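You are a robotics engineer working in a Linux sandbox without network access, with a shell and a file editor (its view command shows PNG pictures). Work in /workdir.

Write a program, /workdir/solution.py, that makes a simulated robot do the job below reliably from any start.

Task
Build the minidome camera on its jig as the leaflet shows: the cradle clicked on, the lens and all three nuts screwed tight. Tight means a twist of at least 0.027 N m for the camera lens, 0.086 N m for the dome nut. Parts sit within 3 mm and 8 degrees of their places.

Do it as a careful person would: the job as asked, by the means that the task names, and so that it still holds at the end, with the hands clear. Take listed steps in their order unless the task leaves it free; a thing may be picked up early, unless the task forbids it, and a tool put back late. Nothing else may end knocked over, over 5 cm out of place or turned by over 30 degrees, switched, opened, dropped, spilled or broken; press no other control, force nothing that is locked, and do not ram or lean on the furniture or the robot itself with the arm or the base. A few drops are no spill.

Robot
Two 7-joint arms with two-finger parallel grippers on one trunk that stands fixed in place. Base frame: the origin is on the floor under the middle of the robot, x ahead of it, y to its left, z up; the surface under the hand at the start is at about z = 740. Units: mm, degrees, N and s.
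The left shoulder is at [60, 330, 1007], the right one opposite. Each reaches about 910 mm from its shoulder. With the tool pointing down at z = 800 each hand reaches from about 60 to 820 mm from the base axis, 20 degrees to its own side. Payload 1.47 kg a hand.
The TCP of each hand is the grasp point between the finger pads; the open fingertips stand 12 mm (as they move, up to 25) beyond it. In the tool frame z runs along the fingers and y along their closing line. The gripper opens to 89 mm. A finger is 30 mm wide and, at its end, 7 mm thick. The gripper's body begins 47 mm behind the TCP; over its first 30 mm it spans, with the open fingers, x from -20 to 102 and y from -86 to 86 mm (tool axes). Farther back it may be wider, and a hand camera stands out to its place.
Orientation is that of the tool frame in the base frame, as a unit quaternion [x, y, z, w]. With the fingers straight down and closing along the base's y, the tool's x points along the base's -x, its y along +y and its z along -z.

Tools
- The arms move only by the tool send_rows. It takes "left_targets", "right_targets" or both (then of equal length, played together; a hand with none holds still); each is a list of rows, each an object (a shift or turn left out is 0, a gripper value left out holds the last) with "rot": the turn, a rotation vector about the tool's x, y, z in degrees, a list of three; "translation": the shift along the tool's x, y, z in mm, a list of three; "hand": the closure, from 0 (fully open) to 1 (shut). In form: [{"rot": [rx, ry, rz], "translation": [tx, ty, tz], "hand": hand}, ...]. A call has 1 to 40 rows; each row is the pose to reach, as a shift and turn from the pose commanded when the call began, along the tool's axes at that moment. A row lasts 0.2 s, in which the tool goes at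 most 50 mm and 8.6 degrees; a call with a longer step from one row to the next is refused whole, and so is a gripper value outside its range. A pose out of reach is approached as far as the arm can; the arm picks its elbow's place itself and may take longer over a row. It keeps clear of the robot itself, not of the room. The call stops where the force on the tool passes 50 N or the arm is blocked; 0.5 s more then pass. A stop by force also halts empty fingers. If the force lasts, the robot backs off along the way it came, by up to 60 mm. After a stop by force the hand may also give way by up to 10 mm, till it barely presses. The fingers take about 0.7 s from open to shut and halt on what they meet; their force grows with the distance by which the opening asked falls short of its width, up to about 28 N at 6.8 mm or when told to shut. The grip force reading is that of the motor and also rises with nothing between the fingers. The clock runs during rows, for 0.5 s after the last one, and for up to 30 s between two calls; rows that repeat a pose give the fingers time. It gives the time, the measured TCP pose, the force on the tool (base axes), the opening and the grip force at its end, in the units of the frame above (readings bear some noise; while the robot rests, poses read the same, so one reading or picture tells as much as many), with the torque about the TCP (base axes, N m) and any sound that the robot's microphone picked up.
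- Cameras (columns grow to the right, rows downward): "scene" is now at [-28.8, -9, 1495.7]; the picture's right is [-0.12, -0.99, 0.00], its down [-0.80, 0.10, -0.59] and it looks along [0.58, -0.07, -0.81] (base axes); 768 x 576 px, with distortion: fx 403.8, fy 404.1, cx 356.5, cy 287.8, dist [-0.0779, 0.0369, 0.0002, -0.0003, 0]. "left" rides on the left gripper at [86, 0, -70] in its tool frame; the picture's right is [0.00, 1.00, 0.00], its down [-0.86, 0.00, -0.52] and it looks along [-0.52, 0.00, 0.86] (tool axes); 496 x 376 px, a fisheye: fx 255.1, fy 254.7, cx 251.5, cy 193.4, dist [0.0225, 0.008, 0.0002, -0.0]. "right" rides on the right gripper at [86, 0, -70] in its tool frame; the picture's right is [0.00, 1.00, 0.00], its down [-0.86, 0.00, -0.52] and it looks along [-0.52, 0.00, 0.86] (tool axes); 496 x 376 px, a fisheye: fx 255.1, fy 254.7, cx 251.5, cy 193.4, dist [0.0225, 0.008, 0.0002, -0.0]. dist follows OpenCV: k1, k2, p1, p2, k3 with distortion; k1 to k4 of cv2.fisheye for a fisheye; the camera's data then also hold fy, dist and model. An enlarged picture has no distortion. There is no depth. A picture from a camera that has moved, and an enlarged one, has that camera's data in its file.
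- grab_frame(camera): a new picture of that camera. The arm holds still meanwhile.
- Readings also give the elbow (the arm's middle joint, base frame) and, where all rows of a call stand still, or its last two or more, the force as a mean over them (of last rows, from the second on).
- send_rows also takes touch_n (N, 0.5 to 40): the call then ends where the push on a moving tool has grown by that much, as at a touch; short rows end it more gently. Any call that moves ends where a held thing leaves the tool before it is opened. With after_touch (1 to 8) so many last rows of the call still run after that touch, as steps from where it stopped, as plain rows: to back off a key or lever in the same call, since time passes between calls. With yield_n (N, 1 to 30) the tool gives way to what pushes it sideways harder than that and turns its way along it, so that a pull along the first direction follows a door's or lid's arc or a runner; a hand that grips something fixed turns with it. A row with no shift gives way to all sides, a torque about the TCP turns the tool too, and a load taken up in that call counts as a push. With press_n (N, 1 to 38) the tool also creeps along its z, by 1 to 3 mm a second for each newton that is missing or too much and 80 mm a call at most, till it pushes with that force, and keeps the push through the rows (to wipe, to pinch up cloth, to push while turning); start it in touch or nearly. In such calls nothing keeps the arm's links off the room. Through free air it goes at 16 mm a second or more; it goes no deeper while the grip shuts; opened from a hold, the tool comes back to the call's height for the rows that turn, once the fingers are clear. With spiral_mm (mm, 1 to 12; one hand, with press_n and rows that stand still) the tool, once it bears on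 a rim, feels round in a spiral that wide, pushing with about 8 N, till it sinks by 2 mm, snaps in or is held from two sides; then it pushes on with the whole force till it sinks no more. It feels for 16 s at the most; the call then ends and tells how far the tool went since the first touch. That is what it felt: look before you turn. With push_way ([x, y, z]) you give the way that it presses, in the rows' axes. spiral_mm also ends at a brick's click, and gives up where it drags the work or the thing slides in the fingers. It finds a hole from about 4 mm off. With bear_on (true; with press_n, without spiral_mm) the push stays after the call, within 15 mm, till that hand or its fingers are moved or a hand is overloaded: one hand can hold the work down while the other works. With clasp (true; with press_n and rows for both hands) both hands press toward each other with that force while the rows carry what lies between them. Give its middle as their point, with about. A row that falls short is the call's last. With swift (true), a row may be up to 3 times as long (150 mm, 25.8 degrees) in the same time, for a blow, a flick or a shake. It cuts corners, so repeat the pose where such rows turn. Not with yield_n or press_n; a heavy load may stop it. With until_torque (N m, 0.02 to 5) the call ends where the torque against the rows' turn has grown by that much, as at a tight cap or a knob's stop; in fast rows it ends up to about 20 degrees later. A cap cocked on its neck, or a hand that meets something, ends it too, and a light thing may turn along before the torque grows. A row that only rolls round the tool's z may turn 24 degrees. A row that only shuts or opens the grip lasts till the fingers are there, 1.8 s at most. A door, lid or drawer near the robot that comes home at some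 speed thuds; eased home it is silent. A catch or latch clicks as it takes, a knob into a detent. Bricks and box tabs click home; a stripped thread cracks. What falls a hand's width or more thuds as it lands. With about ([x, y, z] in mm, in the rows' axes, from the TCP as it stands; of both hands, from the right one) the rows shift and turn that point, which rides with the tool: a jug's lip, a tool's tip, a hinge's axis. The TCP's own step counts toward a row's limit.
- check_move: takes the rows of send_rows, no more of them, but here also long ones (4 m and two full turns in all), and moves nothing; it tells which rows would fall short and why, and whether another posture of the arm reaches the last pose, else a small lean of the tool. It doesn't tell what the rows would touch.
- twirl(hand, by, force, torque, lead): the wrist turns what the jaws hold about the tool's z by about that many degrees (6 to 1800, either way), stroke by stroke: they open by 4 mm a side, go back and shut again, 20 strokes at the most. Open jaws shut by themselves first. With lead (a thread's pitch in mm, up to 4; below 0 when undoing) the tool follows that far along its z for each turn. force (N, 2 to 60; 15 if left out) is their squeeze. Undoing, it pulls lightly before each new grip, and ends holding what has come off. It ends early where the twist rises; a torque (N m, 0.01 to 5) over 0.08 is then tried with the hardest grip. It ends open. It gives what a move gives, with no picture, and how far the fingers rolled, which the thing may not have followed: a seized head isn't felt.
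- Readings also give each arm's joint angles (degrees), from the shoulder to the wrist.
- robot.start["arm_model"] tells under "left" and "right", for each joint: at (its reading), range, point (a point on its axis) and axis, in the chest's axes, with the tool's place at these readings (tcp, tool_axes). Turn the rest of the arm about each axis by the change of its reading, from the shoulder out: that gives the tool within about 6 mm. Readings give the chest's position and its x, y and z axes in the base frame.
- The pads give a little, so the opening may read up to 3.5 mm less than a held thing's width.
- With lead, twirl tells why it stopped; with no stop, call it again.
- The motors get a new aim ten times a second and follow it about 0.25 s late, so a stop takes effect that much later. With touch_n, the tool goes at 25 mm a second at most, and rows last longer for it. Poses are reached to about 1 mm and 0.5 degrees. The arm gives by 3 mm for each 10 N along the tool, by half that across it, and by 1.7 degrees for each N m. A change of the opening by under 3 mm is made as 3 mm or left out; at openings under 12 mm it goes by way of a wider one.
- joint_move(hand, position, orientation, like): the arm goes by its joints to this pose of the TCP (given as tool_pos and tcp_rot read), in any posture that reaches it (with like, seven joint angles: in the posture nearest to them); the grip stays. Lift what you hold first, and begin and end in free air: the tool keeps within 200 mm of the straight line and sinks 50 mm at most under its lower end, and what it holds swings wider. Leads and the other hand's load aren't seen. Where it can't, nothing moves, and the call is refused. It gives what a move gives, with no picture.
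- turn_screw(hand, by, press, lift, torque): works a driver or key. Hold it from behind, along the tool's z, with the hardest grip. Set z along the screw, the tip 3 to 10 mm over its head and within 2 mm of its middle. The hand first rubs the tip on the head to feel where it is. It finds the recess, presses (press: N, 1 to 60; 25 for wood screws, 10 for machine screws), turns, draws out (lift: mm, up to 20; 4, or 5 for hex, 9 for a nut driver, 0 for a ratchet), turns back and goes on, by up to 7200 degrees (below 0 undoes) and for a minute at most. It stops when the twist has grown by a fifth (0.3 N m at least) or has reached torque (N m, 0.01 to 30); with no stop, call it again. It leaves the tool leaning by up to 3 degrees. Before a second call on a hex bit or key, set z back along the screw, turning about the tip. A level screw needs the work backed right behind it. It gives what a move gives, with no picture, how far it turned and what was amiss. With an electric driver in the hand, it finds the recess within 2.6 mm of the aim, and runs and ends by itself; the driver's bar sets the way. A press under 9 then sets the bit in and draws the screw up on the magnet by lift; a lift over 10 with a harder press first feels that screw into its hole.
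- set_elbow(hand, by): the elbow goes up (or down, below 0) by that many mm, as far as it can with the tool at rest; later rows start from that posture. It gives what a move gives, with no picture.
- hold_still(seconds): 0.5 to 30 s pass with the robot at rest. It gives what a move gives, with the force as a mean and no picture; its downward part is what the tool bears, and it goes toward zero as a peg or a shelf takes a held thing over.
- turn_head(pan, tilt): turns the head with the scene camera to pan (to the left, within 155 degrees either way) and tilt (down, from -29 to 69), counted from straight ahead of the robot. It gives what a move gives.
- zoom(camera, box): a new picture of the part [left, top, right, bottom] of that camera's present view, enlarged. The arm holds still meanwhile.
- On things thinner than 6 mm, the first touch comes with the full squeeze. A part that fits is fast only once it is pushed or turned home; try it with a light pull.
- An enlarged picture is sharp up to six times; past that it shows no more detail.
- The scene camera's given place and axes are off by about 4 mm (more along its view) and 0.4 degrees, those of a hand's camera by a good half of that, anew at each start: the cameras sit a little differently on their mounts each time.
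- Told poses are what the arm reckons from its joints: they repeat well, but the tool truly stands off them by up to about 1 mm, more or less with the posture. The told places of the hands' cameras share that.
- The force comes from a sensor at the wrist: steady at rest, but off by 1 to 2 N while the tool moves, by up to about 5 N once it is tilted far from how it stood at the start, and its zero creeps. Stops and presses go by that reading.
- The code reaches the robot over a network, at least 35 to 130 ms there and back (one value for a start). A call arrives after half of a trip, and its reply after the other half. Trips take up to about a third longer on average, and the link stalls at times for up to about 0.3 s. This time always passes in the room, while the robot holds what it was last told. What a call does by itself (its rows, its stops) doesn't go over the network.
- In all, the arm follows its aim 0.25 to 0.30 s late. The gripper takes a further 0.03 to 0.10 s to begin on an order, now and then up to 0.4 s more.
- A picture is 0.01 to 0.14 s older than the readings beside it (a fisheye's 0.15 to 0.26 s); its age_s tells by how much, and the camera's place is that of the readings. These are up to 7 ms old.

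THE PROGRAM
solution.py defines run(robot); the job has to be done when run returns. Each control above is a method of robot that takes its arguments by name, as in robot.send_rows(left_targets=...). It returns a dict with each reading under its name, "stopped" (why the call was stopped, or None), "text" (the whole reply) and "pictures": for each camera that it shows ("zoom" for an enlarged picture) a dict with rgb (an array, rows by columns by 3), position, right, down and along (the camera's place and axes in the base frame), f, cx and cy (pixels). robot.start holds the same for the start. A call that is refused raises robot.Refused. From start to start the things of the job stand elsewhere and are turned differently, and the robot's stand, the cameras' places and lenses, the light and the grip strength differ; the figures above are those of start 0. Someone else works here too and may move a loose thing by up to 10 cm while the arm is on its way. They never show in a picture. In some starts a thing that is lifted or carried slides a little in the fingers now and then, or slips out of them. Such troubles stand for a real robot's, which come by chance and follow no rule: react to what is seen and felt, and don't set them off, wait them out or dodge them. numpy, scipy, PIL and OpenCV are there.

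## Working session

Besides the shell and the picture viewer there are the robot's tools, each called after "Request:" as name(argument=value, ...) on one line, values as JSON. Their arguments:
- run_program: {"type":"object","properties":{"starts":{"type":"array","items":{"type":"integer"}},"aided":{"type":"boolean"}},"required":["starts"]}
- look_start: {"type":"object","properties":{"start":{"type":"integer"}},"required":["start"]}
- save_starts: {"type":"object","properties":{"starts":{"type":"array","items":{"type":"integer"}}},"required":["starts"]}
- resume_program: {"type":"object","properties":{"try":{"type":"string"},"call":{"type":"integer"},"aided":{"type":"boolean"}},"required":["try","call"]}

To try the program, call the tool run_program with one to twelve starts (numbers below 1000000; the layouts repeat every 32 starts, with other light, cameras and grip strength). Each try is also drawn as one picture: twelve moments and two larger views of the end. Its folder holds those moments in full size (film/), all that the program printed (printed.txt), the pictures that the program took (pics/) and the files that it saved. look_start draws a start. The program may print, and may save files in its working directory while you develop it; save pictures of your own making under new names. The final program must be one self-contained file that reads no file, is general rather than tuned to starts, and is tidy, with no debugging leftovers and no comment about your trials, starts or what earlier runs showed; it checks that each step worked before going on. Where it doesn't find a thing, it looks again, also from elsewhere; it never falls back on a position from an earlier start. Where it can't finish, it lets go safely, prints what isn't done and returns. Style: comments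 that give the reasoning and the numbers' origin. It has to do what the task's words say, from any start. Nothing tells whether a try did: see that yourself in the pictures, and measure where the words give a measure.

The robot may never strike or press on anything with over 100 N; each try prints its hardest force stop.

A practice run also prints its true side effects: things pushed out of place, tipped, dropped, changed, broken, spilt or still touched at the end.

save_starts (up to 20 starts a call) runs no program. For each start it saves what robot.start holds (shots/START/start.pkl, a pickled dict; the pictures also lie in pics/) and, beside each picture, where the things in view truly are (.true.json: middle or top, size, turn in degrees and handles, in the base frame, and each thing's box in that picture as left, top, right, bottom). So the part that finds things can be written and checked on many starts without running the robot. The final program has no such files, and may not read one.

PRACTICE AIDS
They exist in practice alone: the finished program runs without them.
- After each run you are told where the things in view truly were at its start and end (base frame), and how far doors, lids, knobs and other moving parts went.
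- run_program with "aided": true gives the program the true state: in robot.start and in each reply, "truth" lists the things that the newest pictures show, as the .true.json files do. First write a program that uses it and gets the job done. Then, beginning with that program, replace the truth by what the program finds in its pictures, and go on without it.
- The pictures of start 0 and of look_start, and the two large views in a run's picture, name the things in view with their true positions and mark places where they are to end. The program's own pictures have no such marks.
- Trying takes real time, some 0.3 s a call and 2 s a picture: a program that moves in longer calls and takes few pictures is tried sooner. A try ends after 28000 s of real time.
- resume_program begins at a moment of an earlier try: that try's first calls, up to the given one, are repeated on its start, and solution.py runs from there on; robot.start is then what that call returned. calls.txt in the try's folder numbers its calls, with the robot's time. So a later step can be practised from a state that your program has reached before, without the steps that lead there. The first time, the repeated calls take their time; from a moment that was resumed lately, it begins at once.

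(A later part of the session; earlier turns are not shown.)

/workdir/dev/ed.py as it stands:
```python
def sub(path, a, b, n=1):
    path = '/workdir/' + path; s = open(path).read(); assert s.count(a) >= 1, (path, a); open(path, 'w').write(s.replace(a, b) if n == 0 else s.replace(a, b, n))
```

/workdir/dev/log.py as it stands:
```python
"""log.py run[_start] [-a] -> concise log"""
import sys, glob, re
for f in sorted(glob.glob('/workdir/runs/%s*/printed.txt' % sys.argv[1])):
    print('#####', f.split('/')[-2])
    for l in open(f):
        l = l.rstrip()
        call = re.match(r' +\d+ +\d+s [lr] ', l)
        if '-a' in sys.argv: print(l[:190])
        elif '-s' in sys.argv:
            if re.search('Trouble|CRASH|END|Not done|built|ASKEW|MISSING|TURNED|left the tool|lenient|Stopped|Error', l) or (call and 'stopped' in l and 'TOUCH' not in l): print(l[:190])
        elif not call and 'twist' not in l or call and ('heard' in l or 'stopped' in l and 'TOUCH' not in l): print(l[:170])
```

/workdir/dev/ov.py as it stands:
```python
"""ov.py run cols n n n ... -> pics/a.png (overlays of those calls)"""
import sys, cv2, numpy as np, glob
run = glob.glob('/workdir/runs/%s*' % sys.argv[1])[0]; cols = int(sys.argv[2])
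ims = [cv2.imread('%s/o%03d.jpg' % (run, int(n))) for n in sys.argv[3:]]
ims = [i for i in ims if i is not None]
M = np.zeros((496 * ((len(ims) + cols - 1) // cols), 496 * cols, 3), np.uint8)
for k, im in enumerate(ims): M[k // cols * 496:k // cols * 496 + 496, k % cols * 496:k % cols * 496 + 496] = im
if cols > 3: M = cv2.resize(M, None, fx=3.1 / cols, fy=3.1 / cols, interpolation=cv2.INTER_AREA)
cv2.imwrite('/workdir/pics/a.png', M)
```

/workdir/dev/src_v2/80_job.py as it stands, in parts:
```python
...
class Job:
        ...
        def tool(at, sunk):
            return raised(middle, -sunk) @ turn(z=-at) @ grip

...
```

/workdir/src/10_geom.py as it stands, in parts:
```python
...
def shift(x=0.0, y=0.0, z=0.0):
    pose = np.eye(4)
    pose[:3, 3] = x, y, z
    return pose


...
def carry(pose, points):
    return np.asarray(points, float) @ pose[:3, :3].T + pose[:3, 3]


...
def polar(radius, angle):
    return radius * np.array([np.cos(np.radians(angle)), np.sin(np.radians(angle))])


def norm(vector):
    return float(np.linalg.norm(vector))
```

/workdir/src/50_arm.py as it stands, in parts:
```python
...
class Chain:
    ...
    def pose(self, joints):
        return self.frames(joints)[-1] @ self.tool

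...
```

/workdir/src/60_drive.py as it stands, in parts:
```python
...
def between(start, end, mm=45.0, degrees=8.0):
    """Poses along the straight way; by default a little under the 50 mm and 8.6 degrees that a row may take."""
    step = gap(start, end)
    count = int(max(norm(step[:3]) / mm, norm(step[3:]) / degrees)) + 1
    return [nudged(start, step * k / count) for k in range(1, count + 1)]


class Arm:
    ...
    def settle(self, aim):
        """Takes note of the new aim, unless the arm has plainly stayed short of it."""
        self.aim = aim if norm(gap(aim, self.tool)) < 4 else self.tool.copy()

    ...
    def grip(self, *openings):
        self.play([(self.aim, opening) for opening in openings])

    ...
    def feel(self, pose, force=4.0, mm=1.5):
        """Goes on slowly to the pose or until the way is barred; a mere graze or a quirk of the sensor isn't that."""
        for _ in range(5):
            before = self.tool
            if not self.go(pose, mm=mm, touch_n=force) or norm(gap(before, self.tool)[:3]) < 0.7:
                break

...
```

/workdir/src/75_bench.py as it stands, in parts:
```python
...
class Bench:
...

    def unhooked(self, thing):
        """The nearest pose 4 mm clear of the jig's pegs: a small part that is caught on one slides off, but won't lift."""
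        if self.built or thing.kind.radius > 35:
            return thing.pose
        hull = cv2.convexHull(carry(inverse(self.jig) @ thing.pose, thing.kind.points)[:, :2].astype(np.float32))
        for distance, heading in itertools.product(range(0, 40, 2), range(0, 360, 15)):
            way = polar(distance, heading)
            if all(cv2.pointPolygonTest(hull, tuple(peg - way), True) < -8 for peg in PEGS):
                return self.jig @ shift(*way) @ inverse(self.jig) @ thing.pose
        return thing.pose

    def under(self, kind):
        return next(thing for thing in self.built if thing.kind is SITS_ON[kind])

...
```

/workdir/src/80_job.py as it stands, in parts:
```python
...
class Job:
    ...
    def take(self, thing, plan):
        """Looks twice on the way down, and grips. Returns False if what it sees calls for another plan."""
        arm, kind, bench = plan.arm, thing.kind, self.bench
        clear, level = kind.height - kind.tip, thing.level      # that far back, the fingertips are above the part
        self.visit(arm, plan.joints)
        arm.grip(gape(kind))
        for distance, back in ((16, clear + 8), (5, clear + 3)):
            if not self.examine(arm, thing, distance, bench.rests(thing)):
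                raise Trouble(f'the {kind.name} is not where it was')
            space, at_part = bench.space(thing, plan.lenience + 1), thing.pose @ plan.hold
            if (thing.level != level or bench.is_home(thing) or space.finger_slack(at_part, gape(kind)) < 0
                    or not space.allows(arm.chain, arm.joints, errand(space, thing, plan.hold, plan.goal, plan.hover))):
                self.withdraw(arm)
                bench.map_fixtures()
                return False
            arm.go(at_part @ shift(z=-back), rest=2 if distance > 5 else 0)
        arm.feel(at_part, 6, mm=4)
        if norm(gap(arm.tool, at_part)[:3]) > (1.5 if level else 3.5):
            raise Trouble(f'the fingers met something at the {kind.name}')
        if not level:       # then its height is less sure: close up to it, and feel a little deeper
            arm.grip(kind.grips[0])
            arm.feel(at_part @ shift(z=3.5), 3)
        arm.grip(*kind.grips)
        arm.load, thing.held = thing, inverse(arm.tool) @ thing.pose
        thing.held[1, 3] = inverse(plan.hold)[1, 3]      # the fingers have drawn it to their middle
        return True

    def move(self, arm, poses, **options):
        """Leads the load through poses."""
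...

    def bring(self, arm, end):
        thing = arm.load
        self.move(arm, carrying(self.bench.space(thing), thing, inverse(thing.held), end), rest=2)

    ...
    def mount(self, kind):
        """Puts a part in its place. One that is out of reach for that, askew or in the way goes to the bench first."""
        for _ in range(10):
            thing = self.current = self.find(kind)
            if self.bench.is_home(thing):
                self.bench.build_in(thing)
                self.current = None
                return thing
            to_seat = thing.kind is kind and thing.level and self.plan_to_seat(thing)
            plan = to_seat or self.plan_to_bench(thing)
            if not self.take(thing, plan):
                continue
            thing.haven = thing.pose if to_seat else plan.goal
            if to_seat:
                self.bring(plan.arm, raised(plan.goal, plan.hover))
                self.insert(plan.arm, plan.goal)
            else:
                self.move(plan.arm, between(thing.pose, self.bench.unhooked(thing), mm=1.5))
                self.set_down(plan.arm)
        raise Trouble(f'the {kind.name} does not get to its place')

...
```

```bash
cd /workdir && cat > /tmp/e.py <<'E'
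exec(open('dev/ed.py').read())
sub('src/80_job.py', '''        if not level:       # then its height is less sure: close up to it, and feel a little deeper
            arm.grip(kind.grips[0])
            arm.feel(at_part @ shift(z=3.5), 3)
''', '''        if not level:       # then its height is less sure: close up to it, and feel down as far as its foot
            arm.grip(kind.grips[0])
            arm.feel(at_part @ shift(z=kind.tip), 3)
''')
sub('src/80_job.py', '''                self.move(plan.arm, between(thing.pose, self.bench.unhooked(thing), mm=1.5))
''', '''                self.unhook(plan.arm)
''')
sub('src/80_job.py', '''    def bring(self, arm, end):''', '''    def unhook(self, arm):
        """Slides the load clear of the jig's pegs. Where it sticks, a steady pull makes it creep; the grip bears 25 N."""
        thing = arm.load
        (way, distance), start = self.bench.way_out(thing), thing.pose[:2, 3]
        for _ in range(45):
            if (thing.pose[:2, 3] - start) @ way >= distance:
                break
            pull = shift(*3 * way, -1) if norm(arm.force) < 25 else shift()      # downward, or the fingers ride up
            self.move(arm, [pull @ arm.aim @ thing.held], rest=4)

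    def bring(self, arm, end):''')
s = open('src/75_bench.py').read()
a, b = s.index('    def unhooked'), s.index('    def under(')
s = s[:a] + '''    def way_out(self, thing):
        """The direction and distance that take a small part 3 mm clear of the bare jig's pegs."""
        if not self.built and thing.kind.radius < 35:
            hull = cv2.convexHull(carry(thing.pose, thing.kind.points)[:, :2].astype(np.float32))
            pegs, ways = carry(self.jig, [(*at, 0) for at in PEGS])[:, :2], polar(1, np.arange(0, 360, 15)).T
            for distance in range(40):
                depths = [max(cv2.pointPolygonTest(hull, tuple(at - distance * way), True) for at in pegs)
                          for way in ways]
                if min(depths) < -7:
                    return ways[np.argmin(depths)], distance
        return np.zeros(2), 0

''' + s[b:]
open('src/75_bench.py', 'w').write(s)
sub('src/60_drive.py', '''        """Takes note of the new aim, unless the arm has plainly stayed short of it."""
        self.aim = aim if norm(gap(aim, self.tool)) < 4 else self.tool.copy()''', '''        """Takes note of the new aim, unless the arm has stayed short of it by more than its load explains."""
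        self.aim = aim if norm(gap(aim, self.tool)) < 4 + 1.5 * norm(self.force) else self.tool.copy()''')
E
python3 /tmp/e.py; python3 dev/log.py 029_start13 -a | grep -vE 'twist' | sed -n '/mount hood/,/mount cover/p' | cut -c1-210 | grep -vE 'joint_move|turn_head' | head -75
```

```text
== mount hood after call 366 t 539 real 549
   plan right tilt 0 0.1s yaw -180 -> -165 goal [ 647.65 -138.36  801.1 ] [-1. 31. -0. 91.  0. 58. -1.]
  368   542s r 1 rows hand 0.56  -> [661.8, -344.4, 867.0] F[-0.3, -0.1, 0.1] Tz-0.030 w38.7/0
      see 369 hood loose ok [ 663.83 -342.58  740.  ] moved [1.21 1.31 0.   0.  ] | L 0.94 z+0.8 F 0.90 z+0.9 l0.6 | 0.1s
  370   544s r 4 rows  -> [664.1, -342.4, 784.1] F[-0.1, 0.0, 0.0] Tz-0.030 w38.7/0
      see 371 hood loose ok [ 663.19 -342.15  740.  ] moved [-0.64  0.43  0.    0.  ] | L 0.77 z+0.7 F 0.80 z+0.8 l0.6 | 0.2s
  372   545s r 1 rows  -> [663.2, -342.4, 778.6] F[-0.2, 0.2, 0.1] Tz-0.020 w38.7/0
  373   547s r 4 rows {'touch_n': 6} -> [663.4, -342.1, 766.8] F[-0.1, 0.1, 0.2] Tz-0.030 w38.7/0
  374   548s r 2 rows hand 0.73  -> [663.4, -342.1, 767.0] F[-0.3, -0.1, 0.6] Tz-0.030 w24.3/1
  375   551s r 13 rows  -> [647.5, -138.3, 853.2] F[-0.2, 0.2, 0.1] Tz-0.030 w24.3/1
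      see 376 hood held ok ASKEW 1.2 [ 644.83 -139.17  821.63] moved [-2.51 -0.8  -4.57  4.49] | L 0.54 z-3.1 F 0.51 z-3.8 l1.2 | 0.1s
      sight 376 lens [ 647.33 -138.63  794.6 ] moved [-0.32 -0.27  0.  ] rise 2.27 sup 0.63
  377   552s r 2 rows  -> [650.0, -138.5, 846.4] F[0.1, -0.4, -0.1] Tz-0.030 w24.3/1
  378   555s r 12 rows {'touch_n': 4.0} -> [649.6, -138.4, 834.6] F[-0.3, -0.2, -0.3] Tz-0.020 w25.0/2 stopped in row 11 (right hand): TOUCH
  379   557s r 4 rows {'touch_n': 4.0} -> [650.3, -138.4, 833.1] F[0.1, -0.2, 2.7] Tz-0.020 w25.0/3
      lowered to 0.4
  380   558s r 1 rows hand 0.56  -> [649.9, -138.2, 830.5] F[-0.2, 0.0, -0.1] Tz-0.030 w38.7/0
  381   559s r 4 rows  -> [650.1, -138.1, 855.6] F[-0.1, -0.2, -0.2] Tz-0.030 w38.7/0
      see 382 hood set MISSING [ 647.33 -138.63  801.1 ] moved [0. 0. 0. 0.] | L 0.28 z+2.3 F 0.28 z+2.2 l0.9 | 0.3s
Trouble: the lens hood is not where it was put
  383   561s r 1 rows hand 0.50  -> [650.1, -138.1, 855.3] F[-0.1, -0.1, -0.1] Tz-0.030 w44.8/0
  384   562s r 1 rows  -> [649.7, -138.4, 865.7] F[-0.4, 0.1, 0.0] Tz-0.040 w44.8/0
   stock cover(473,-500) nut(771,-550) nut(718,-282) nut(584,-261) hood?(755,-657)  wall -584
  397   573s r 1 rows hand 0.00  -> [646.9, -138.6, 930.3] F[0.1, 0.0, 0.0] Tz-0.030 w89.0/0
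      see 398 hood loose MISSING ASKEW 0.0 [ 647.33 -138.63  801.1 ] moved [0. 0. 0. 0.] | L 0.33 z-0.4 F 0.29 z-0.7 l5.1 S 0.29 z-21.2 l4.4 S 0.28 z-13.2 l30.7 S 0.35 z+7.2 l87.4 S 0.39 z-0
  400   584s r 1 rows hand 0.00  -> [449.9, -300.1, 959.8] F[0.0, 0.0, -0.1] Tz-0.030 w89.0/0
  403   587s r 1 rows hand 0.00  -> [450.0, 0.2, 959.9] F[0.1, 0.0, 0.0] Tz-0.030 w89.0/0
  407   593s l 1 rows hand 0.00  -> [450.0, 300.4, 960.1] F[0.1, 0.2, 0.3] Tz-0.010 w88.3/0
  411   599s r 1 rows hand 0.00  -> [674.3, -303.4, 946.6] F[0.5, 0.3, -0.3] Tz-0.050 w89.0/0
  414   602s r 1 rows hand 0.00  -> [681.7, -32.2, 946.8] F[0.4, 0.2, -0.2] Tz-0.030 w89.0/0
  418   609s l 1 rows hand 0.00  -> [674.4, 303.5, 946.5] F[-0.2, 0.2, 0.3] Tz-0.030 w88.3/0
Trouble: the lens hood is nowhere to be seen
  420   611s l 1 rows hand 0.00  -> [674.5, 303.5, 946.5] F[-0.1, 0.3, 0.3] Tz-0.050 w88.3/0
   stock cover(473,-500) nut(771,-550) nut(718,-282) nut(584,-261) MISSING wall -584
  433   623s r 1 rows hand 0.00  -> [646.7, -139.0, 931.3] F[0.0, -0.2, 0.3] Tz-0.030 w89.0/0
      see 434 hood loose MISSING ASKEW 0.0 [ 647.33 -138.63  801.1 ] moved [0. 0. 0. 0.] | L 0.41 z+9.6 F 0.42 z+17.3 l5.2 S 0.28 z-6.8 l3.9 S 0.32 z-14.1 l28.3 S 0.47 z-2.0 l92.0 S 0.31 z-2
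  436   634s r 1 rows hand 0.00  -> [451.1, -299.5, 959.8] F[-0.2, -0.3, 0.4] Tz-0.020 w89.0/0
  439   637s r 1 rows hand 0.00  -> [450.8, 0.5, 960.1] F[-0.1, 0.0, 0.3] Tz-0.020 w89.0/0
  443   647s l 1 rows hand 0.00  -> [450.1, 299.8, 960.0] F[0.3, 0.1, 0.5] Tz-0.020 w88.3/0
  447   658s r 1 rows hand 0.00  -> [675.6, -302.6, 946.8] F[0.2, 0.5, 0.0] Tz-0.060 w89.0/0
  451   668s l 1 rows hand 0.00  -> [739.4, 328.0, 862.1] F[0.0, 0.1, 0.6] Tz-0.040 w88.3/0
      see 452 hood loose MISSING [784.   327.65 740.  ] moved [0. 0. 0. 0.] | L 0.21 z-0.5 F 0.27 z-0.4 l9.7 S 0.22 z+1.6 l4.4 S 0.25 z+12.0 l31.7 S 0.29 z+16.6 l92.9 S 0.24 z+15.4 l175.3 | 
  455   680s r 1 rows hand 0.00  -> [681.4, -32.7, 946.9] F[0.3, 0.2, -0.1] Tz-0.030 w89.0/0
  459   691s l 1 rows hand 0.00  -> [674.8, 303.8, 946.6] F[0.3, -0.2, 0.4] Tz-0.020 w88.3/0
Trouble: the lens hood is nowhere to be seen
  461   693s l 1 rows hand 0.00  -> [674.8, 303.8, 946.5] F[0.3, -0.3, 0.4] Tz-0.020 w88.3/0
   stock cover(473,-500) nut(771,-550) nut(718,-282) nut(584,-261) MISSING wall -584
  474   705s r 1 rows hand 0.00  -> [647.0, -138.6, 931.3] F[0.0, -0.1, 0.1] Tz-0.020 w89.0/0
      see 475 hood loose ok ASKEW 18.3 [ 648.65 -138.11  807.1 ] moved [1.33 0.52 6.   3.63] | L 0.55 z+5.8 F 0.80 z+6.0 l18.3 | 0.2s
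   plan right tilt 8 0.1s yaw -176 -> -176 goal [600.   0. 740.] [18. 55.  0. 39.  0. 97. 14.]
  477   711s r 1 rows hand 0.56  -> [675.2, -132.0, 932.6] F[-0.1, 0.0, 0.3] Tz-0.020 w38.7/0
      see 478 hood loose ok ASKEW 20.8 [ 648.29 -137.86  806.77] moved [-0.36  0.25 -0.33  3.35] | L 0.75 z-0.1 F 0.88 z-0.3 l2.8 | 0.3s
  479   713s r 4 rows  -> [662.6, -136.1, 849.8] F[-0.1, -0.1, 0.2] Tz-0.020 w38.7/0
      see 480 hood loose ok ASKEW 20.9 [ 647.7  -138.67  807.06] moved [-0.59 -0.81  0.28  0.31] | L 0.91 z+0.3 F 0.90 z+0.3 l0.2 | 0.3s
  481   714s r 1 rows  -> [661.4, -136.8, 845.3] F[0.3, -0.3, 0.7] Tz-0.030 w38.7/0
  482   716s r 4 rows {'touch_n': 6} -> [658.7, -137.3, 833.7] F[0.0, -0.2, 0.5] Tz-0.030 w38.7/0
  483   717s r 1 rows hand 0.68  -> [658.6, -137.3, 833.8] F[0.0, -0.2, 0.5] Tz-0.020 w28.2/0
  484   718s r 4 rows {'touch_n': 3} -> [657.5, -137.2, 830.7] F[-0.1, -0.2, 0.2] Tz-0.020 w28.2/0
  485   719s r 2 rows hand 0.73  -> [657.5, -137.2, 830.9] F[-0.2, -0.1, 0.4] Tz-0.020 w25.0/2
  486   720s r 1 rows  -> [657.5, -137.2, 830.9] F[-0.1, -0.2, 0.4] Tz-0.020 w25.0/2
  487   722s r 9 rows  -> [600.9, 0.2, 776.1] F[0.2, 0.1, 0.5] Tz-0.020 w25.0/3
  488   724s r 10 rows {'touch_n': 4.0} -> [600.8, 0.1, 766.9] F[0.1, 0.2, 0.6] Tz-0.020 w25.0/2 stopped in row 8 (right hand): TOUCH
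  489   726s r 4 rows {'touch_n': 4.0} -> [600.9, 0.2, 766.9] F[0.0, -0.3, 0.9] Tz-0.010 w25.0/2 stopped in row 3 (right hand): TOUCH
      lowered to 1.1
  490   727s r 1 rows hand 0.56  -> [600.9, 0.2, 766.8] F[0.2, 0.0, 0.2] Tz-0.020 w38.7/0
  491   728s r 4 rows  -> [600.6, -0.3, 790.8] F[0.1, 0.2, 0.1] Tz-0.020 w38.7/0
  492   729s r 2 rows  -> [600.2, -0.3, 865.1] F[0.2, 0.2, 0.5] Tz-0.020 w38.7/0
   plan right tilt 0 0.1s yaw 165 -> 150 goal [ 647.33 -138.63  801.1 ] [31. 37. -0. 81.  0. 62. 46.]
  494   731s r 1 rows hand 0.56  -> [599.5, -0.1, 867.7] F[0.0, 0.0, 0.2] Tz-0.020 w38.7/0
      see 495 hood loose ok [600.21   0.08 740.  ] moved [0.21 0.08 0.   0.  ] | L 0.93 z+0.7 F 0.90 z+0.9 l0.5 | 0.1s
  496   733s r 4 rows  -> [600.1, 0.1, 784.5] F[0.2, 0.0, 0.2] Tz-0.020 w38.7/0
      see 497 hood loose ok [599.46  -0.02 740.  ] moved [-0.75 -0.1   0.    0.  ] | L 0.62 z+0.6 F 0.67 z+0.7 l0.6 S 0.67 z+0.7 l0.7 S 0.67 z+0.7 l0.7 S 0.25 z+10.2 l98.6 S 0.65 z+11.6 l179
  498   736s r 1 rows  -> [598.9, 0.4, 779.2] F[0.1, 0.1, 0.3] Tz-0.020 w38.7/0
  499   737s r 4 rows {'touch_n': 6} -> [599.2, -0.4, 767.2] F[-0.1, -0.1, 0.2] Tz-0.020 w38.7/0
  500   738s r 2 rows hand 0.73  -> [599.1, -0.5, 767.1] F[-0.1, -0.1, 0.2] Tz-0.010 w25.0/0
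```

```bash
cd /workdir && python3 dev/ov.py 029_start13 4 376 382 398 434 475 480 502 528
```

```text
(no output)
```

View /workdir/pics/a.png

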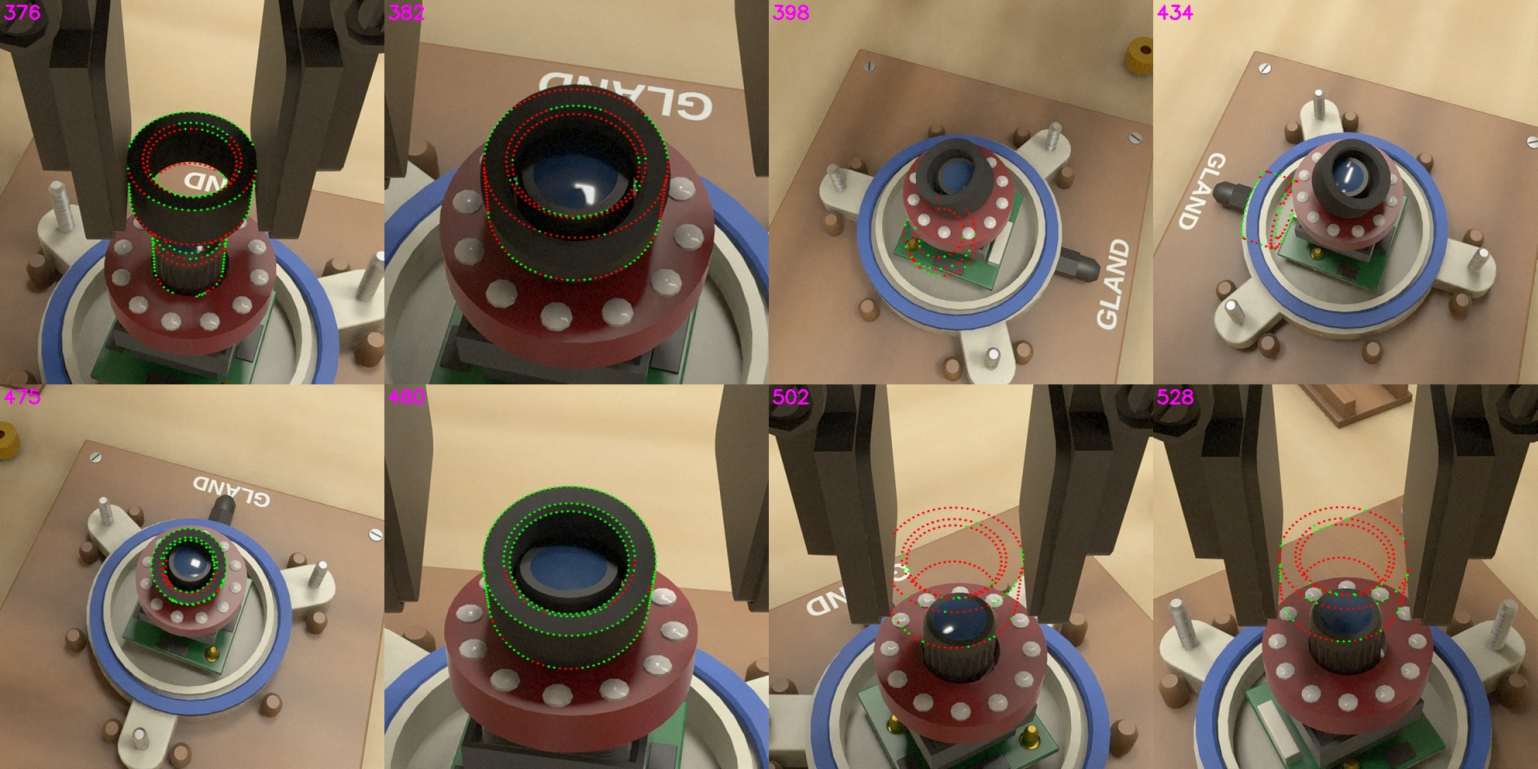

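```bash
cd /workdir; wc -l src/*; cat src/10_geom.py src/20_solid.py src/30_parts.py
```

```text
   85 src/10_geom.py
  141 src/20_solid.py
  130 src/30_parts.py
  205 src/40_view.py
  119 src/45_survey.py
  124 src/50_arm.py
  143 src/60_drive.py
  199 src/70_plan.py
  214 src/75_bench.py
   64 src/78_strokes.py
  478 src/80_job.py
 1902 total
import contextlib
import itertools
from collections import namedtuple

import cv2
import numpy as np
from scipy import ndimage
from scipy.spatial.transform import Rotation


# ---------------------------------------------------------------- poses (4 x 4 matrices, mm and degrees)

def shift(x=0.0, y=0.0, z=0.0):
    pose = np.eye(4)
    pose[:3, 3] = x, y, z
    return pose


def turn(x=0.0, y=0.0, z=0.0):
    """A pure turn, given as a rotation vector."""
    pose = np.eye(4)
    pose[:3, :3] = cv2.Rodrigues(np.radians([x, y, z]).astype(float))[0]
    return pose


def upright(place, yaw=0.0):
    return shift(*place) @ turn(z=yaw)


def inverse(pose):
    back = np.eye(4)
    back[:3, :3] = pose[:3, :3].T
    back[:3, 3] = -pose[:3, :3].T @ pose[:3, 3]
    return back


def carry(pose, points):
    return np.asarray(points, float) @ pose[:3, :3].T + pose[:3, 3]


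def rotvec(pose):
    return np.degrees(Rotation.from_matrix(pose[:3, :3]).as_rotvec())


def yaw_of(pose):
    return np.degrees(np.arctan2(pose[1, 0] - pose[0, 1], pose[0, 0] + pose[1, 1]))


def lean_of(pose):
    """Angle between the pose's z axis and the vertical."""
    return np.degrees(np.arccos(np.clip(pose[2, 2], -1, 1)))


def bearing(start, end):
    return np.degrees(np.arctan2(end[1] - start[1], end[0] - start[0]))


def nudged(pose, step):
    """The pose shifted by step[:3] and turned about its own origin by step[3:], both along the base axes."""
    moved = turn(*step[3:]) @ pose
    moved[:3, 3] = pose[:3, 3] + step[:3]
    return moved


def gap(start, end):
    """The step for which nudged(start, step) is end."""
    return np.r_[end[:3, 3] - start[:3, 3], rotvec(end @ inverse(start))]


def raised(pose, height):
    return shift(z=height) @ pose


def wrapped(angle, period=360.0):
    return (angle + period / 2) % period - period / 2


def polar(radius, angle):
    return radius * np.array([np.cos(np.radians(angle)), np.sin(np.radians(angle))])


def norm(vector):
    return float(np.linalg.norm(vector))


# ---------------------------------------------------------------- shapes

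class Solid:
    """A profile of (radius, height) corners, listed anticlockwise, swept round an upright axis.

    With a core (half sizes in x and y) the sweep follows a rectangle at that radius from the core:
    its corners are round, or sharp if square is set. That covers discs, rings, boxes, trays and lugs.
    """

    def __init__(self, profile, at=None, core=(0.0, 0.0), square=False):
        self.profile = np.array(profile, float)
        self.at = np.eye(4) if at is None else at
        self.back = inverse(self.at)
        self.core, self.square = np.array(core, float), square
        self.low = np.r_[-self.core - self.profile[:, 0].max(), self.profile[:, 1].min()]
        self.high = np.r_[self.core + self.profile[:, 0].max(), self.profile[:, 1].max()]

    def contains(self, points):
        local = carry(self.back, points)
        inside = np.all((local > self.low) & (local < self.high), axis=1)
        local = local[inside]
        out = np.maximum(np.abs(local[:, :2]) - self.core, 0.0)
        radius = (out.max(axis=1) if self.square else np.hypot(*out.T)) + 1e-6
        odd = np.zeros(len(local), bool)
        for (r0, z0), (r1, z1) in zip(self.profile, np.roll(self.profile, -1, axis=0)):
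            if z0 != z1:
                spans = (local[:, 2] >= z0) != (local[:, 2] >= z1)
                odd ^= spans & (radius < r0 + (local[:, 2] - z0) * (r1 - r0) / (z1 - z0))
        inside[inside] = odd
        return inside

    def _round_trip(self, radius, spacing):
        """Points of the sweep at one radius, and the outward direction at each."""
        points, outward = [], []
        sides = self.core + (radius if self.square else 0.0)
        for quarter in range(4):
            normal = np.round(polar(1, 90 * quarter))
            length = sides[1 - quarter % 2]
            count = int(round(2 * length / spacing))
            along = ((np.arange(count) + 0.5) / max(count, 1) * 2 - 1) * length
            points.append(normal * (self.core + radius) + np.outer(along, [-normal[1], normal[0]]))
            outward.append(np.tile(normal, (count, 1)))
            if not self.square:
                count = max(2, int(round(radius * np.pi / 2 / spacing)))
                arc = polar(1, 90 * (quarter + (np.arange(count) + 0.5) / count)).T
                points.append(np.sign(arc) * self.core + radius * arc)
                outward.append(arc)
        return np.vstack(points), np.vstack(outward)

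    def edges(self, eye, spacing):
        """Points on all creases and on the outline seen from eye: (point, direction, a point just inside)."""
        eye = carry(self.back, eye)
        found = []
        before, after = np.roll(self.profile, 1, axis=0), np.roll(self.profile, -1, axis=0)
        for earlier, corner, later in zip(before, self.profile, after):
            come, go = corner - earlier, later - corner
            come, go = come / norm(come), go / norm(go)
            if corner[0] > 0:
                flat, outward = self._round_trip(corner[0], spacing)
                inward = np.array([-come[1] - go[1], come[0] + go[0]])
                ones = np.ones((len(flat), 1))
                found.append((np.c_[flat, corner[1] * ones], np.c_[-outward[:, 1], outward[:, 0], 0 * ones],
                              np.c_[inward[0] * outward, inward[1] * ones]))
            if go[1] == 0 or max(corner[0], later[0]) == 0:
                continue
            count = max(1, int(round(norm(later - corner) / spacing)))
            line = corner + np.outer((np.arange(count) + 0.5) / count, later - corner)
            for signs in ((1, 1), (-1, 1), (-1, -1), (1, -1)):
                ways = [np.array(signs, float)] if self.square else self._grazing(eye, signs, line.mean(0), go)
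                for way in ways:
                    found.append((np.c_[self.core * signs + np.outer(line[:, 0], way), line[:, 1]],
                                  np.tile(np.r_[go[0] * way, go[1]], (count, 1)),
                                  np.tile(np.r_[-go[1] * way, go[0]], (count, 1))))
        points, directions, inward = (np.vstack(column) for column in zip(*found))
        return carry(self.at, points), directions @ self.at[:3, :3].T, carry(self.at, points + 0.2 * inward)

    def _grazing(self, eye, signs, middle, slope):
        """Directions, within one round corner, in which a line of sight grazes the flank."""
        toward = eye[:2] - self.core * signs
        cosine = (middle[0] - slope[0] / slope[1] * (middle[1] - eye[2])) / max(norm(toward), 1e-6)
        if abs(cosine) >= 1:
            return []
        facing, spread = bearing((0, 0), toward), np.degrees(np.arccos(cosine))
        return [way for way in (polar(1, facing + spread), polar(1, facing - spread)) if np.all(way * signs > 0)]


def rod(radius, bottom, top, at=None, chamfer=0.0, **shape):
    cap = [(radius, top - chamfer), (radius - chamfer, top)] if chamfer else [(radius, top)]
    return Solid([(0, bottom), (radius, bottom), *cap, (0, top)], at, **shape)


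def box(length, width, bottom, top, at=None, chamfer=0.0):
    half = min(length, width) / 2
    return rod(half, bottom, top, at, chamfer, core=(length / 2 - half, width / 2 - half), square=True)


def inside_any(solids, points):
    inside = np.zeros(len(points), bool)
    for solid in solids:
        inside |= solid.contains(points)
    return inside


def moved(solids, pose):
    return [Solid(s.profile, pose @ s.at, s.core, s.square) for s in solids]


def outline(solids):
    """Points all over the creases of a shape, enough to span its hull."""
    return np.vstack([solid.edges(solid.at[:3, 3] + [0, 0, 1000], 2.0)[0] for solid in solids])


def in_sight(points, eye, solids):
    """Which points the eye can see: steps along each line of sight, finer near the point."""
    toward = eye - points
    toward /= np.linalg.norm(toward, axis=1, keepdims=True)
    steps = np.r_[0.3, 0.7, 1.2, 2:12:1.0, 12:40:2.0, 40:120:4.0]
    free = np.ones(len(points), bool)
    for solid in solids:
        # Only the lines that cross the solid's bounding box need to be stepped along.
        start, way = carry(solid.back, points), toward @ solid.at[:3, :3] + 1e-9
        first, second = (solid.low - start) / way, (solid.high - start) / way
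        enter, leave = np.minimum(first, second).max(axis=1), np.maximum(first, second).min(axis=1)
        line, step = np.nonzero((steps > enter[:, None]) & (steps < leave[:, None]) & free[:, None])
        free[line[solid.contains(points[line] + toward[line] * steps[step, None])]] = False
    return free


def visible_edges(solids, eye, spacing, blockers=()):
    """Points and directions of the edges that the eye sees; seams within a joined body are no edges."""
    points, directions = [], []
    for solid in solids:
        on_edge, direction, within = solid.edges(eye, spacing)
        real = ~inside_any([other for other in solids if other is not solid], within)
        points.append(on_edge[real])
        directions.append(direction[real])
    points, directions = np.vstack(points), np.vstack(directions)
    seen = in_sight(points, eye, [*solids, *blockers])
    return points[seen], directions[seen]


# ---------------------------------------------------------------- the parts, as measured (mm)
# A part's origin is the middle of its underside. Assembled, its x axis points away from the gland.

THIRDS = (0, 120, 240)
PINS = ((15, 15), (-6, -15))
STUD_CIRCLE, STUD_TOP = 54.0, 31.5


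def radial(radius, angle):
    return turn(z=angle) @ shift(radius)


def tube(inner, outer, bottom, top, at=None):
    return Solid([(inner, bottom), (outer, bottom), (outer, top), (inner, top)], at)


def spot(radius, height, at=None):
    """A flat round mark."""
    return rod(radius, height - 0.02, height, at)


def peg(radius, bottom, top, tip, taper, at):
    return Solid([(0, bottom), (radius, bottom), (radius, top - taper), (tip, top), (0, top)], at)


class Kind:
    """One sort of part: its shape, how the fingers take it, and where it sits above the jig's top.

    period is the turn after which it looks the same (0 if it is round). width is what the fingers close on, with
    their tips at the height tip, aside and across from its middle; ways are the hand's turns that fit its sides.
    seat is the height of its underside when it is home. Above that, it first meets what takes it at guide, is let
    go at drop where the fingers can go no lower, and rests at proud until it is clicked or screwed home.
    """

    def __init__(self, name, solids, period, width, tip, seat, guide, ways=range(0, 360, 15), aside=0.0,
                 across=(0.0,), drop=0.0, proud=0.0, grips=None, thread=None, bulk=None):
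        self.name, self.solids, self.period, self.seat, self.guide = name, solids, period, seat, guide
        self.width, self.tip, self.ways, self.aside, self.across = width, tip, ways, aside, across
        self.drop, self.proud, self.thread, self.bulk = drop, proud, thread, bulk or solids
        self.grips = grips or (width + 2, width - 2, 0)      # fingers that come at full speed flick a light part away
        self.points = outline(self.bulk)
        self.height, self.radius = self.points[:, 2].max(), np.hypot(*self.points[:, :2].T).max()
        self.large = self.radius > 25


# free: degrees that a part can be turned blindly, a little short of its stop. torque: the twist to reach, in N m.
# stiffness: how fast the twist may grow, in N m a degree. swings: how far the hand may turn each way, the best first.
Thread = namedtuple('Thread', 'free torque stiffness swings')
SIDES = (0, 90, 180, 270)

# The jig's origin is the middle of its four screws, on its top.
PEGS = [(x, side * y) for side in (1, -1) for x, y in ((49.65, 13.6), (21.65, 41.6), (-16.55, 51.9), (-40.15, 38.3))]
JIG = [box(153.8, 158.4, -12, 0),
       *[rod(2.85, 0, 0.6, shift(x, y)) for x in (-67.6, 67.6) for y in (-70, 70)],
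       *[peg(4, 0, 10, 2.25, 2.9, shift(*at)) for at in PEGS]]
JIG_HEIGHT = RACK_HEIGHT = 12.0       # the rack is what the sealing ring waits on
NEST = shift(-2.35)

# The base is taken across its 84 mm drum, 4.3 mm off the middle: there the fingers pass between lugs and pegs.
BASE = Kind('dome base', [
    Solid([(0, 0), (42, 0), (42, 12), (34.55, 12), (34.55, 15.5), (31.9, 15.5), (31.9, 5), (0, 5)]),
    *[rod(9, 0, 11.9, radial(STUD_CIRCLE - 5, angle), core=(5, 0)) for angle in THIRDS],
    *[peg(2.5, 11.9, STUD_TOP, 1.4, 1.9, radial(STUD_CIRCLE, angle)) for angle in THIRDS],
    *[Solid([(0, 5), (3.85, 5), (3.85, 12), (2, 12), (2, 16.9), (0.9, 19.1), (0, 19.1)], shift(*at)) for at in PINS],
    *[rod(2.9, 5, 12, shift(*at)) for at in ((15, -15), (-15, 15), (-16, -15))],
    peg(5.5, 0, 17.3, 3, 4.8, shift(-41.5, 0, 6.3) @ turn(y=-90))],
    period=360, width=84, tip=6.5, seat=0, guide=10, ways=(0, 180), aside=4.3, drop=1.0)
# The sealing ring squashes at 1 N and is pinched by its wall, 37 mm off its middle.
SEAL = Kind('sealing ring', [tube(36, 41, 0, 4)],
            period=0, width=7.5, tip=0.4, seat=12, guide=3.5, across=(37, -37), drop=2.5)
# The board is too thin for its edges and is taken by its plug.
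BOARD = Kind('camera board', [
    box(42, 42, 0, 2), box(14, 14, 2, 12, chamfer=1.3), box(4.5, 18, 2, 7, shift(-18.5, 3)),
    box(12, 5, 2, 3, shift(-1.9, 17.7)), box(5, 12, 2, 3, shift(17.8, 0)), box(8, 5, 2, 3, shift(8.2, -17.7)),
    *[spot(2.8, 2.3, shift(*at)) for at in PINS]],
    period=360, width=14, tip=5.8, seat=12, guide=7.1, ways=(0, 180), aside=1.5, drop=2.0)
CRADLE = Kind('sensor cradle', [
    box(24, 24, 0, 10),
    Solid([(0, 10), (14.8, 10), (14.8, 19), (13.57, 19), (12.36, 17.8), (12.36, 12.2), (0, 12.2)], square=True)],
    period=90, width=29.6, tip=7.5, seat=14, guide=10, ways=SIDES, proud=1.3)
BLOCK = Kind('sensor block', [
    box(24, 24, 0, 14.9), box(5, 5, 14.9, 15.2),
    Solid([(6.23, 14.9), (8.48, 14.9), (8.48, 19.9), (7.04, 19.9), (6.23, 19.05)])],
    period=90, width=24, tip=7.8, seat=26.2, guide=6.8, ways=SIDES)
# The lens has three turns to go, onto a hard stop. Tight is 0.027 N m; the wrist's sensor alone scatters by that much.
LENS = Kind('camera lens', [Solid([(0, 0), (6.1, 0), (6.1, 3.8), (8, 3.8), (8, 16.4), (7.3, 17.7), (5.8, 17.7),
                                   (0, 17.7)])],
            period=0, width=16, tip=5.5, seat=42.3, guide=3.8, proud=1.8, thread=Thread(950, 0.09, 0.02, (60, 37, 25)))
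INFRARED = Kind('infrared ring', [
    tube(9.1, 19.95, 0, 7.95), *[spot(2.1, 8.5, radial(16.27, angle)) for angle in range(0, 360, 30)]],
    period=30, width=39.9, tip=1.5, seat=41.1, guide=19)
# The hood is soft: squeezed by 0.7 mm it is held, and its bore still clears the lens.
HOOD = Kind('lens hood', [Solid([(8.63, 0), (12.47, 0), (12.47, 10.9), (9.45, 10.9), (8.63, 10.1)])],
            period=0, width=24.9, tip=2.0, seat=49.1, guide=11, grips=(28.2, 24.2))
# The clear dome gives no edges to rely on, but it is in the way, and it is what the fingers take.
COVER = Kind('dome cover', [
    Solid([(34, 0), (42, 0), (42, 6), (26.8, 12), (26.7, 12), (26.7, 6)]),
    *[tube(2.93, 9, 0, 5.9, radial(STUD_CIRCLE, angle)) for angle in THIRDS],
    *[box(9, 16, 0, 5.9, radial(45, angle)) for angle in THIRDS]],
    period=120, width=58.8, tip=13.5, seat=16, guide=15.5,
    bulk=[*[rod(*step) for step in ((42, 0, 7), (37, 7, 9), (33, 9, 11), (29.4, 11, 37), (27, 37, 46), (21, 46, 55.5))],
          *[rod(9, 0, 5.9, radial(STUD_CIRCLE - 5, angle), core=(5, 0)) for angle in THIRDS]])
# A nut has almost six turns to go and then squeezes the seal. Tight is 0.086 N m; its thread sticks and slips by 0.03.
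NUT = Kind('dome nut', [Solid([(2.82, 0), (6, 0), (6, 3.9), (8.5, 3.9), (8.5, 14), (2.82, 14)])],
           period=0, width=17, tip=6.5, seat=21.9, guide=9.6, proud=4.5, thread=Thread(2000, 0.14, 0.002, (50, 37, 25)))

ORDER = (BASE, SEAL, BOARD, CRADLE, BLOCK, LENS, INFRARED, HOOD, COVER, NUT, NUT, NUT)      # the leaflet's steps
SITS_ON = {SEAL: BASE, BOARD: BASE, CRADLE: BOARD, BLOCK: CRADLE, LENS: BLOCK, INFRARED: LENS, HOOD: LENS,
           COVER: BASE, NUT: BASE}
CLOSED = BASE.solids + moved(COVER.solids, shift(z=COVER.seat))      # the base with the cover on it


def fingers(opening):
    """The two fingertips in the tool frame: a 2 mm pad on a slightly larger plate."""
    solids = []
    for side in (1, -1):
        at = shift(0, side * opening / 2, tip_depth(opening)) @ turn(x=-90 * side)
        solids += [rod(3.4, 0, 2.05, shift(z=-21.1) @ at, core=(11.4, 15.6)),
                   rod(4.3, 2.05, 7.05, shift(z=-20.7) @ at, core=(11.65, 15.7))]
    return solids


def knuckles(opening):
    """What else of the gripper can hide things from the hand camera."""
    tip, half = tip_depth(opening), opening / 2
    return [box(56, 104, -90, -47),
            *[box(20, 6.5, tip - 50, tip - 9, shift(0, side * (half + 10.4))) for side in (1, -1)],
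            *[box(24, 34, tip - 70, tip - 39, shift(0, side * (half + 17))) for side in (1, -1)]]
```

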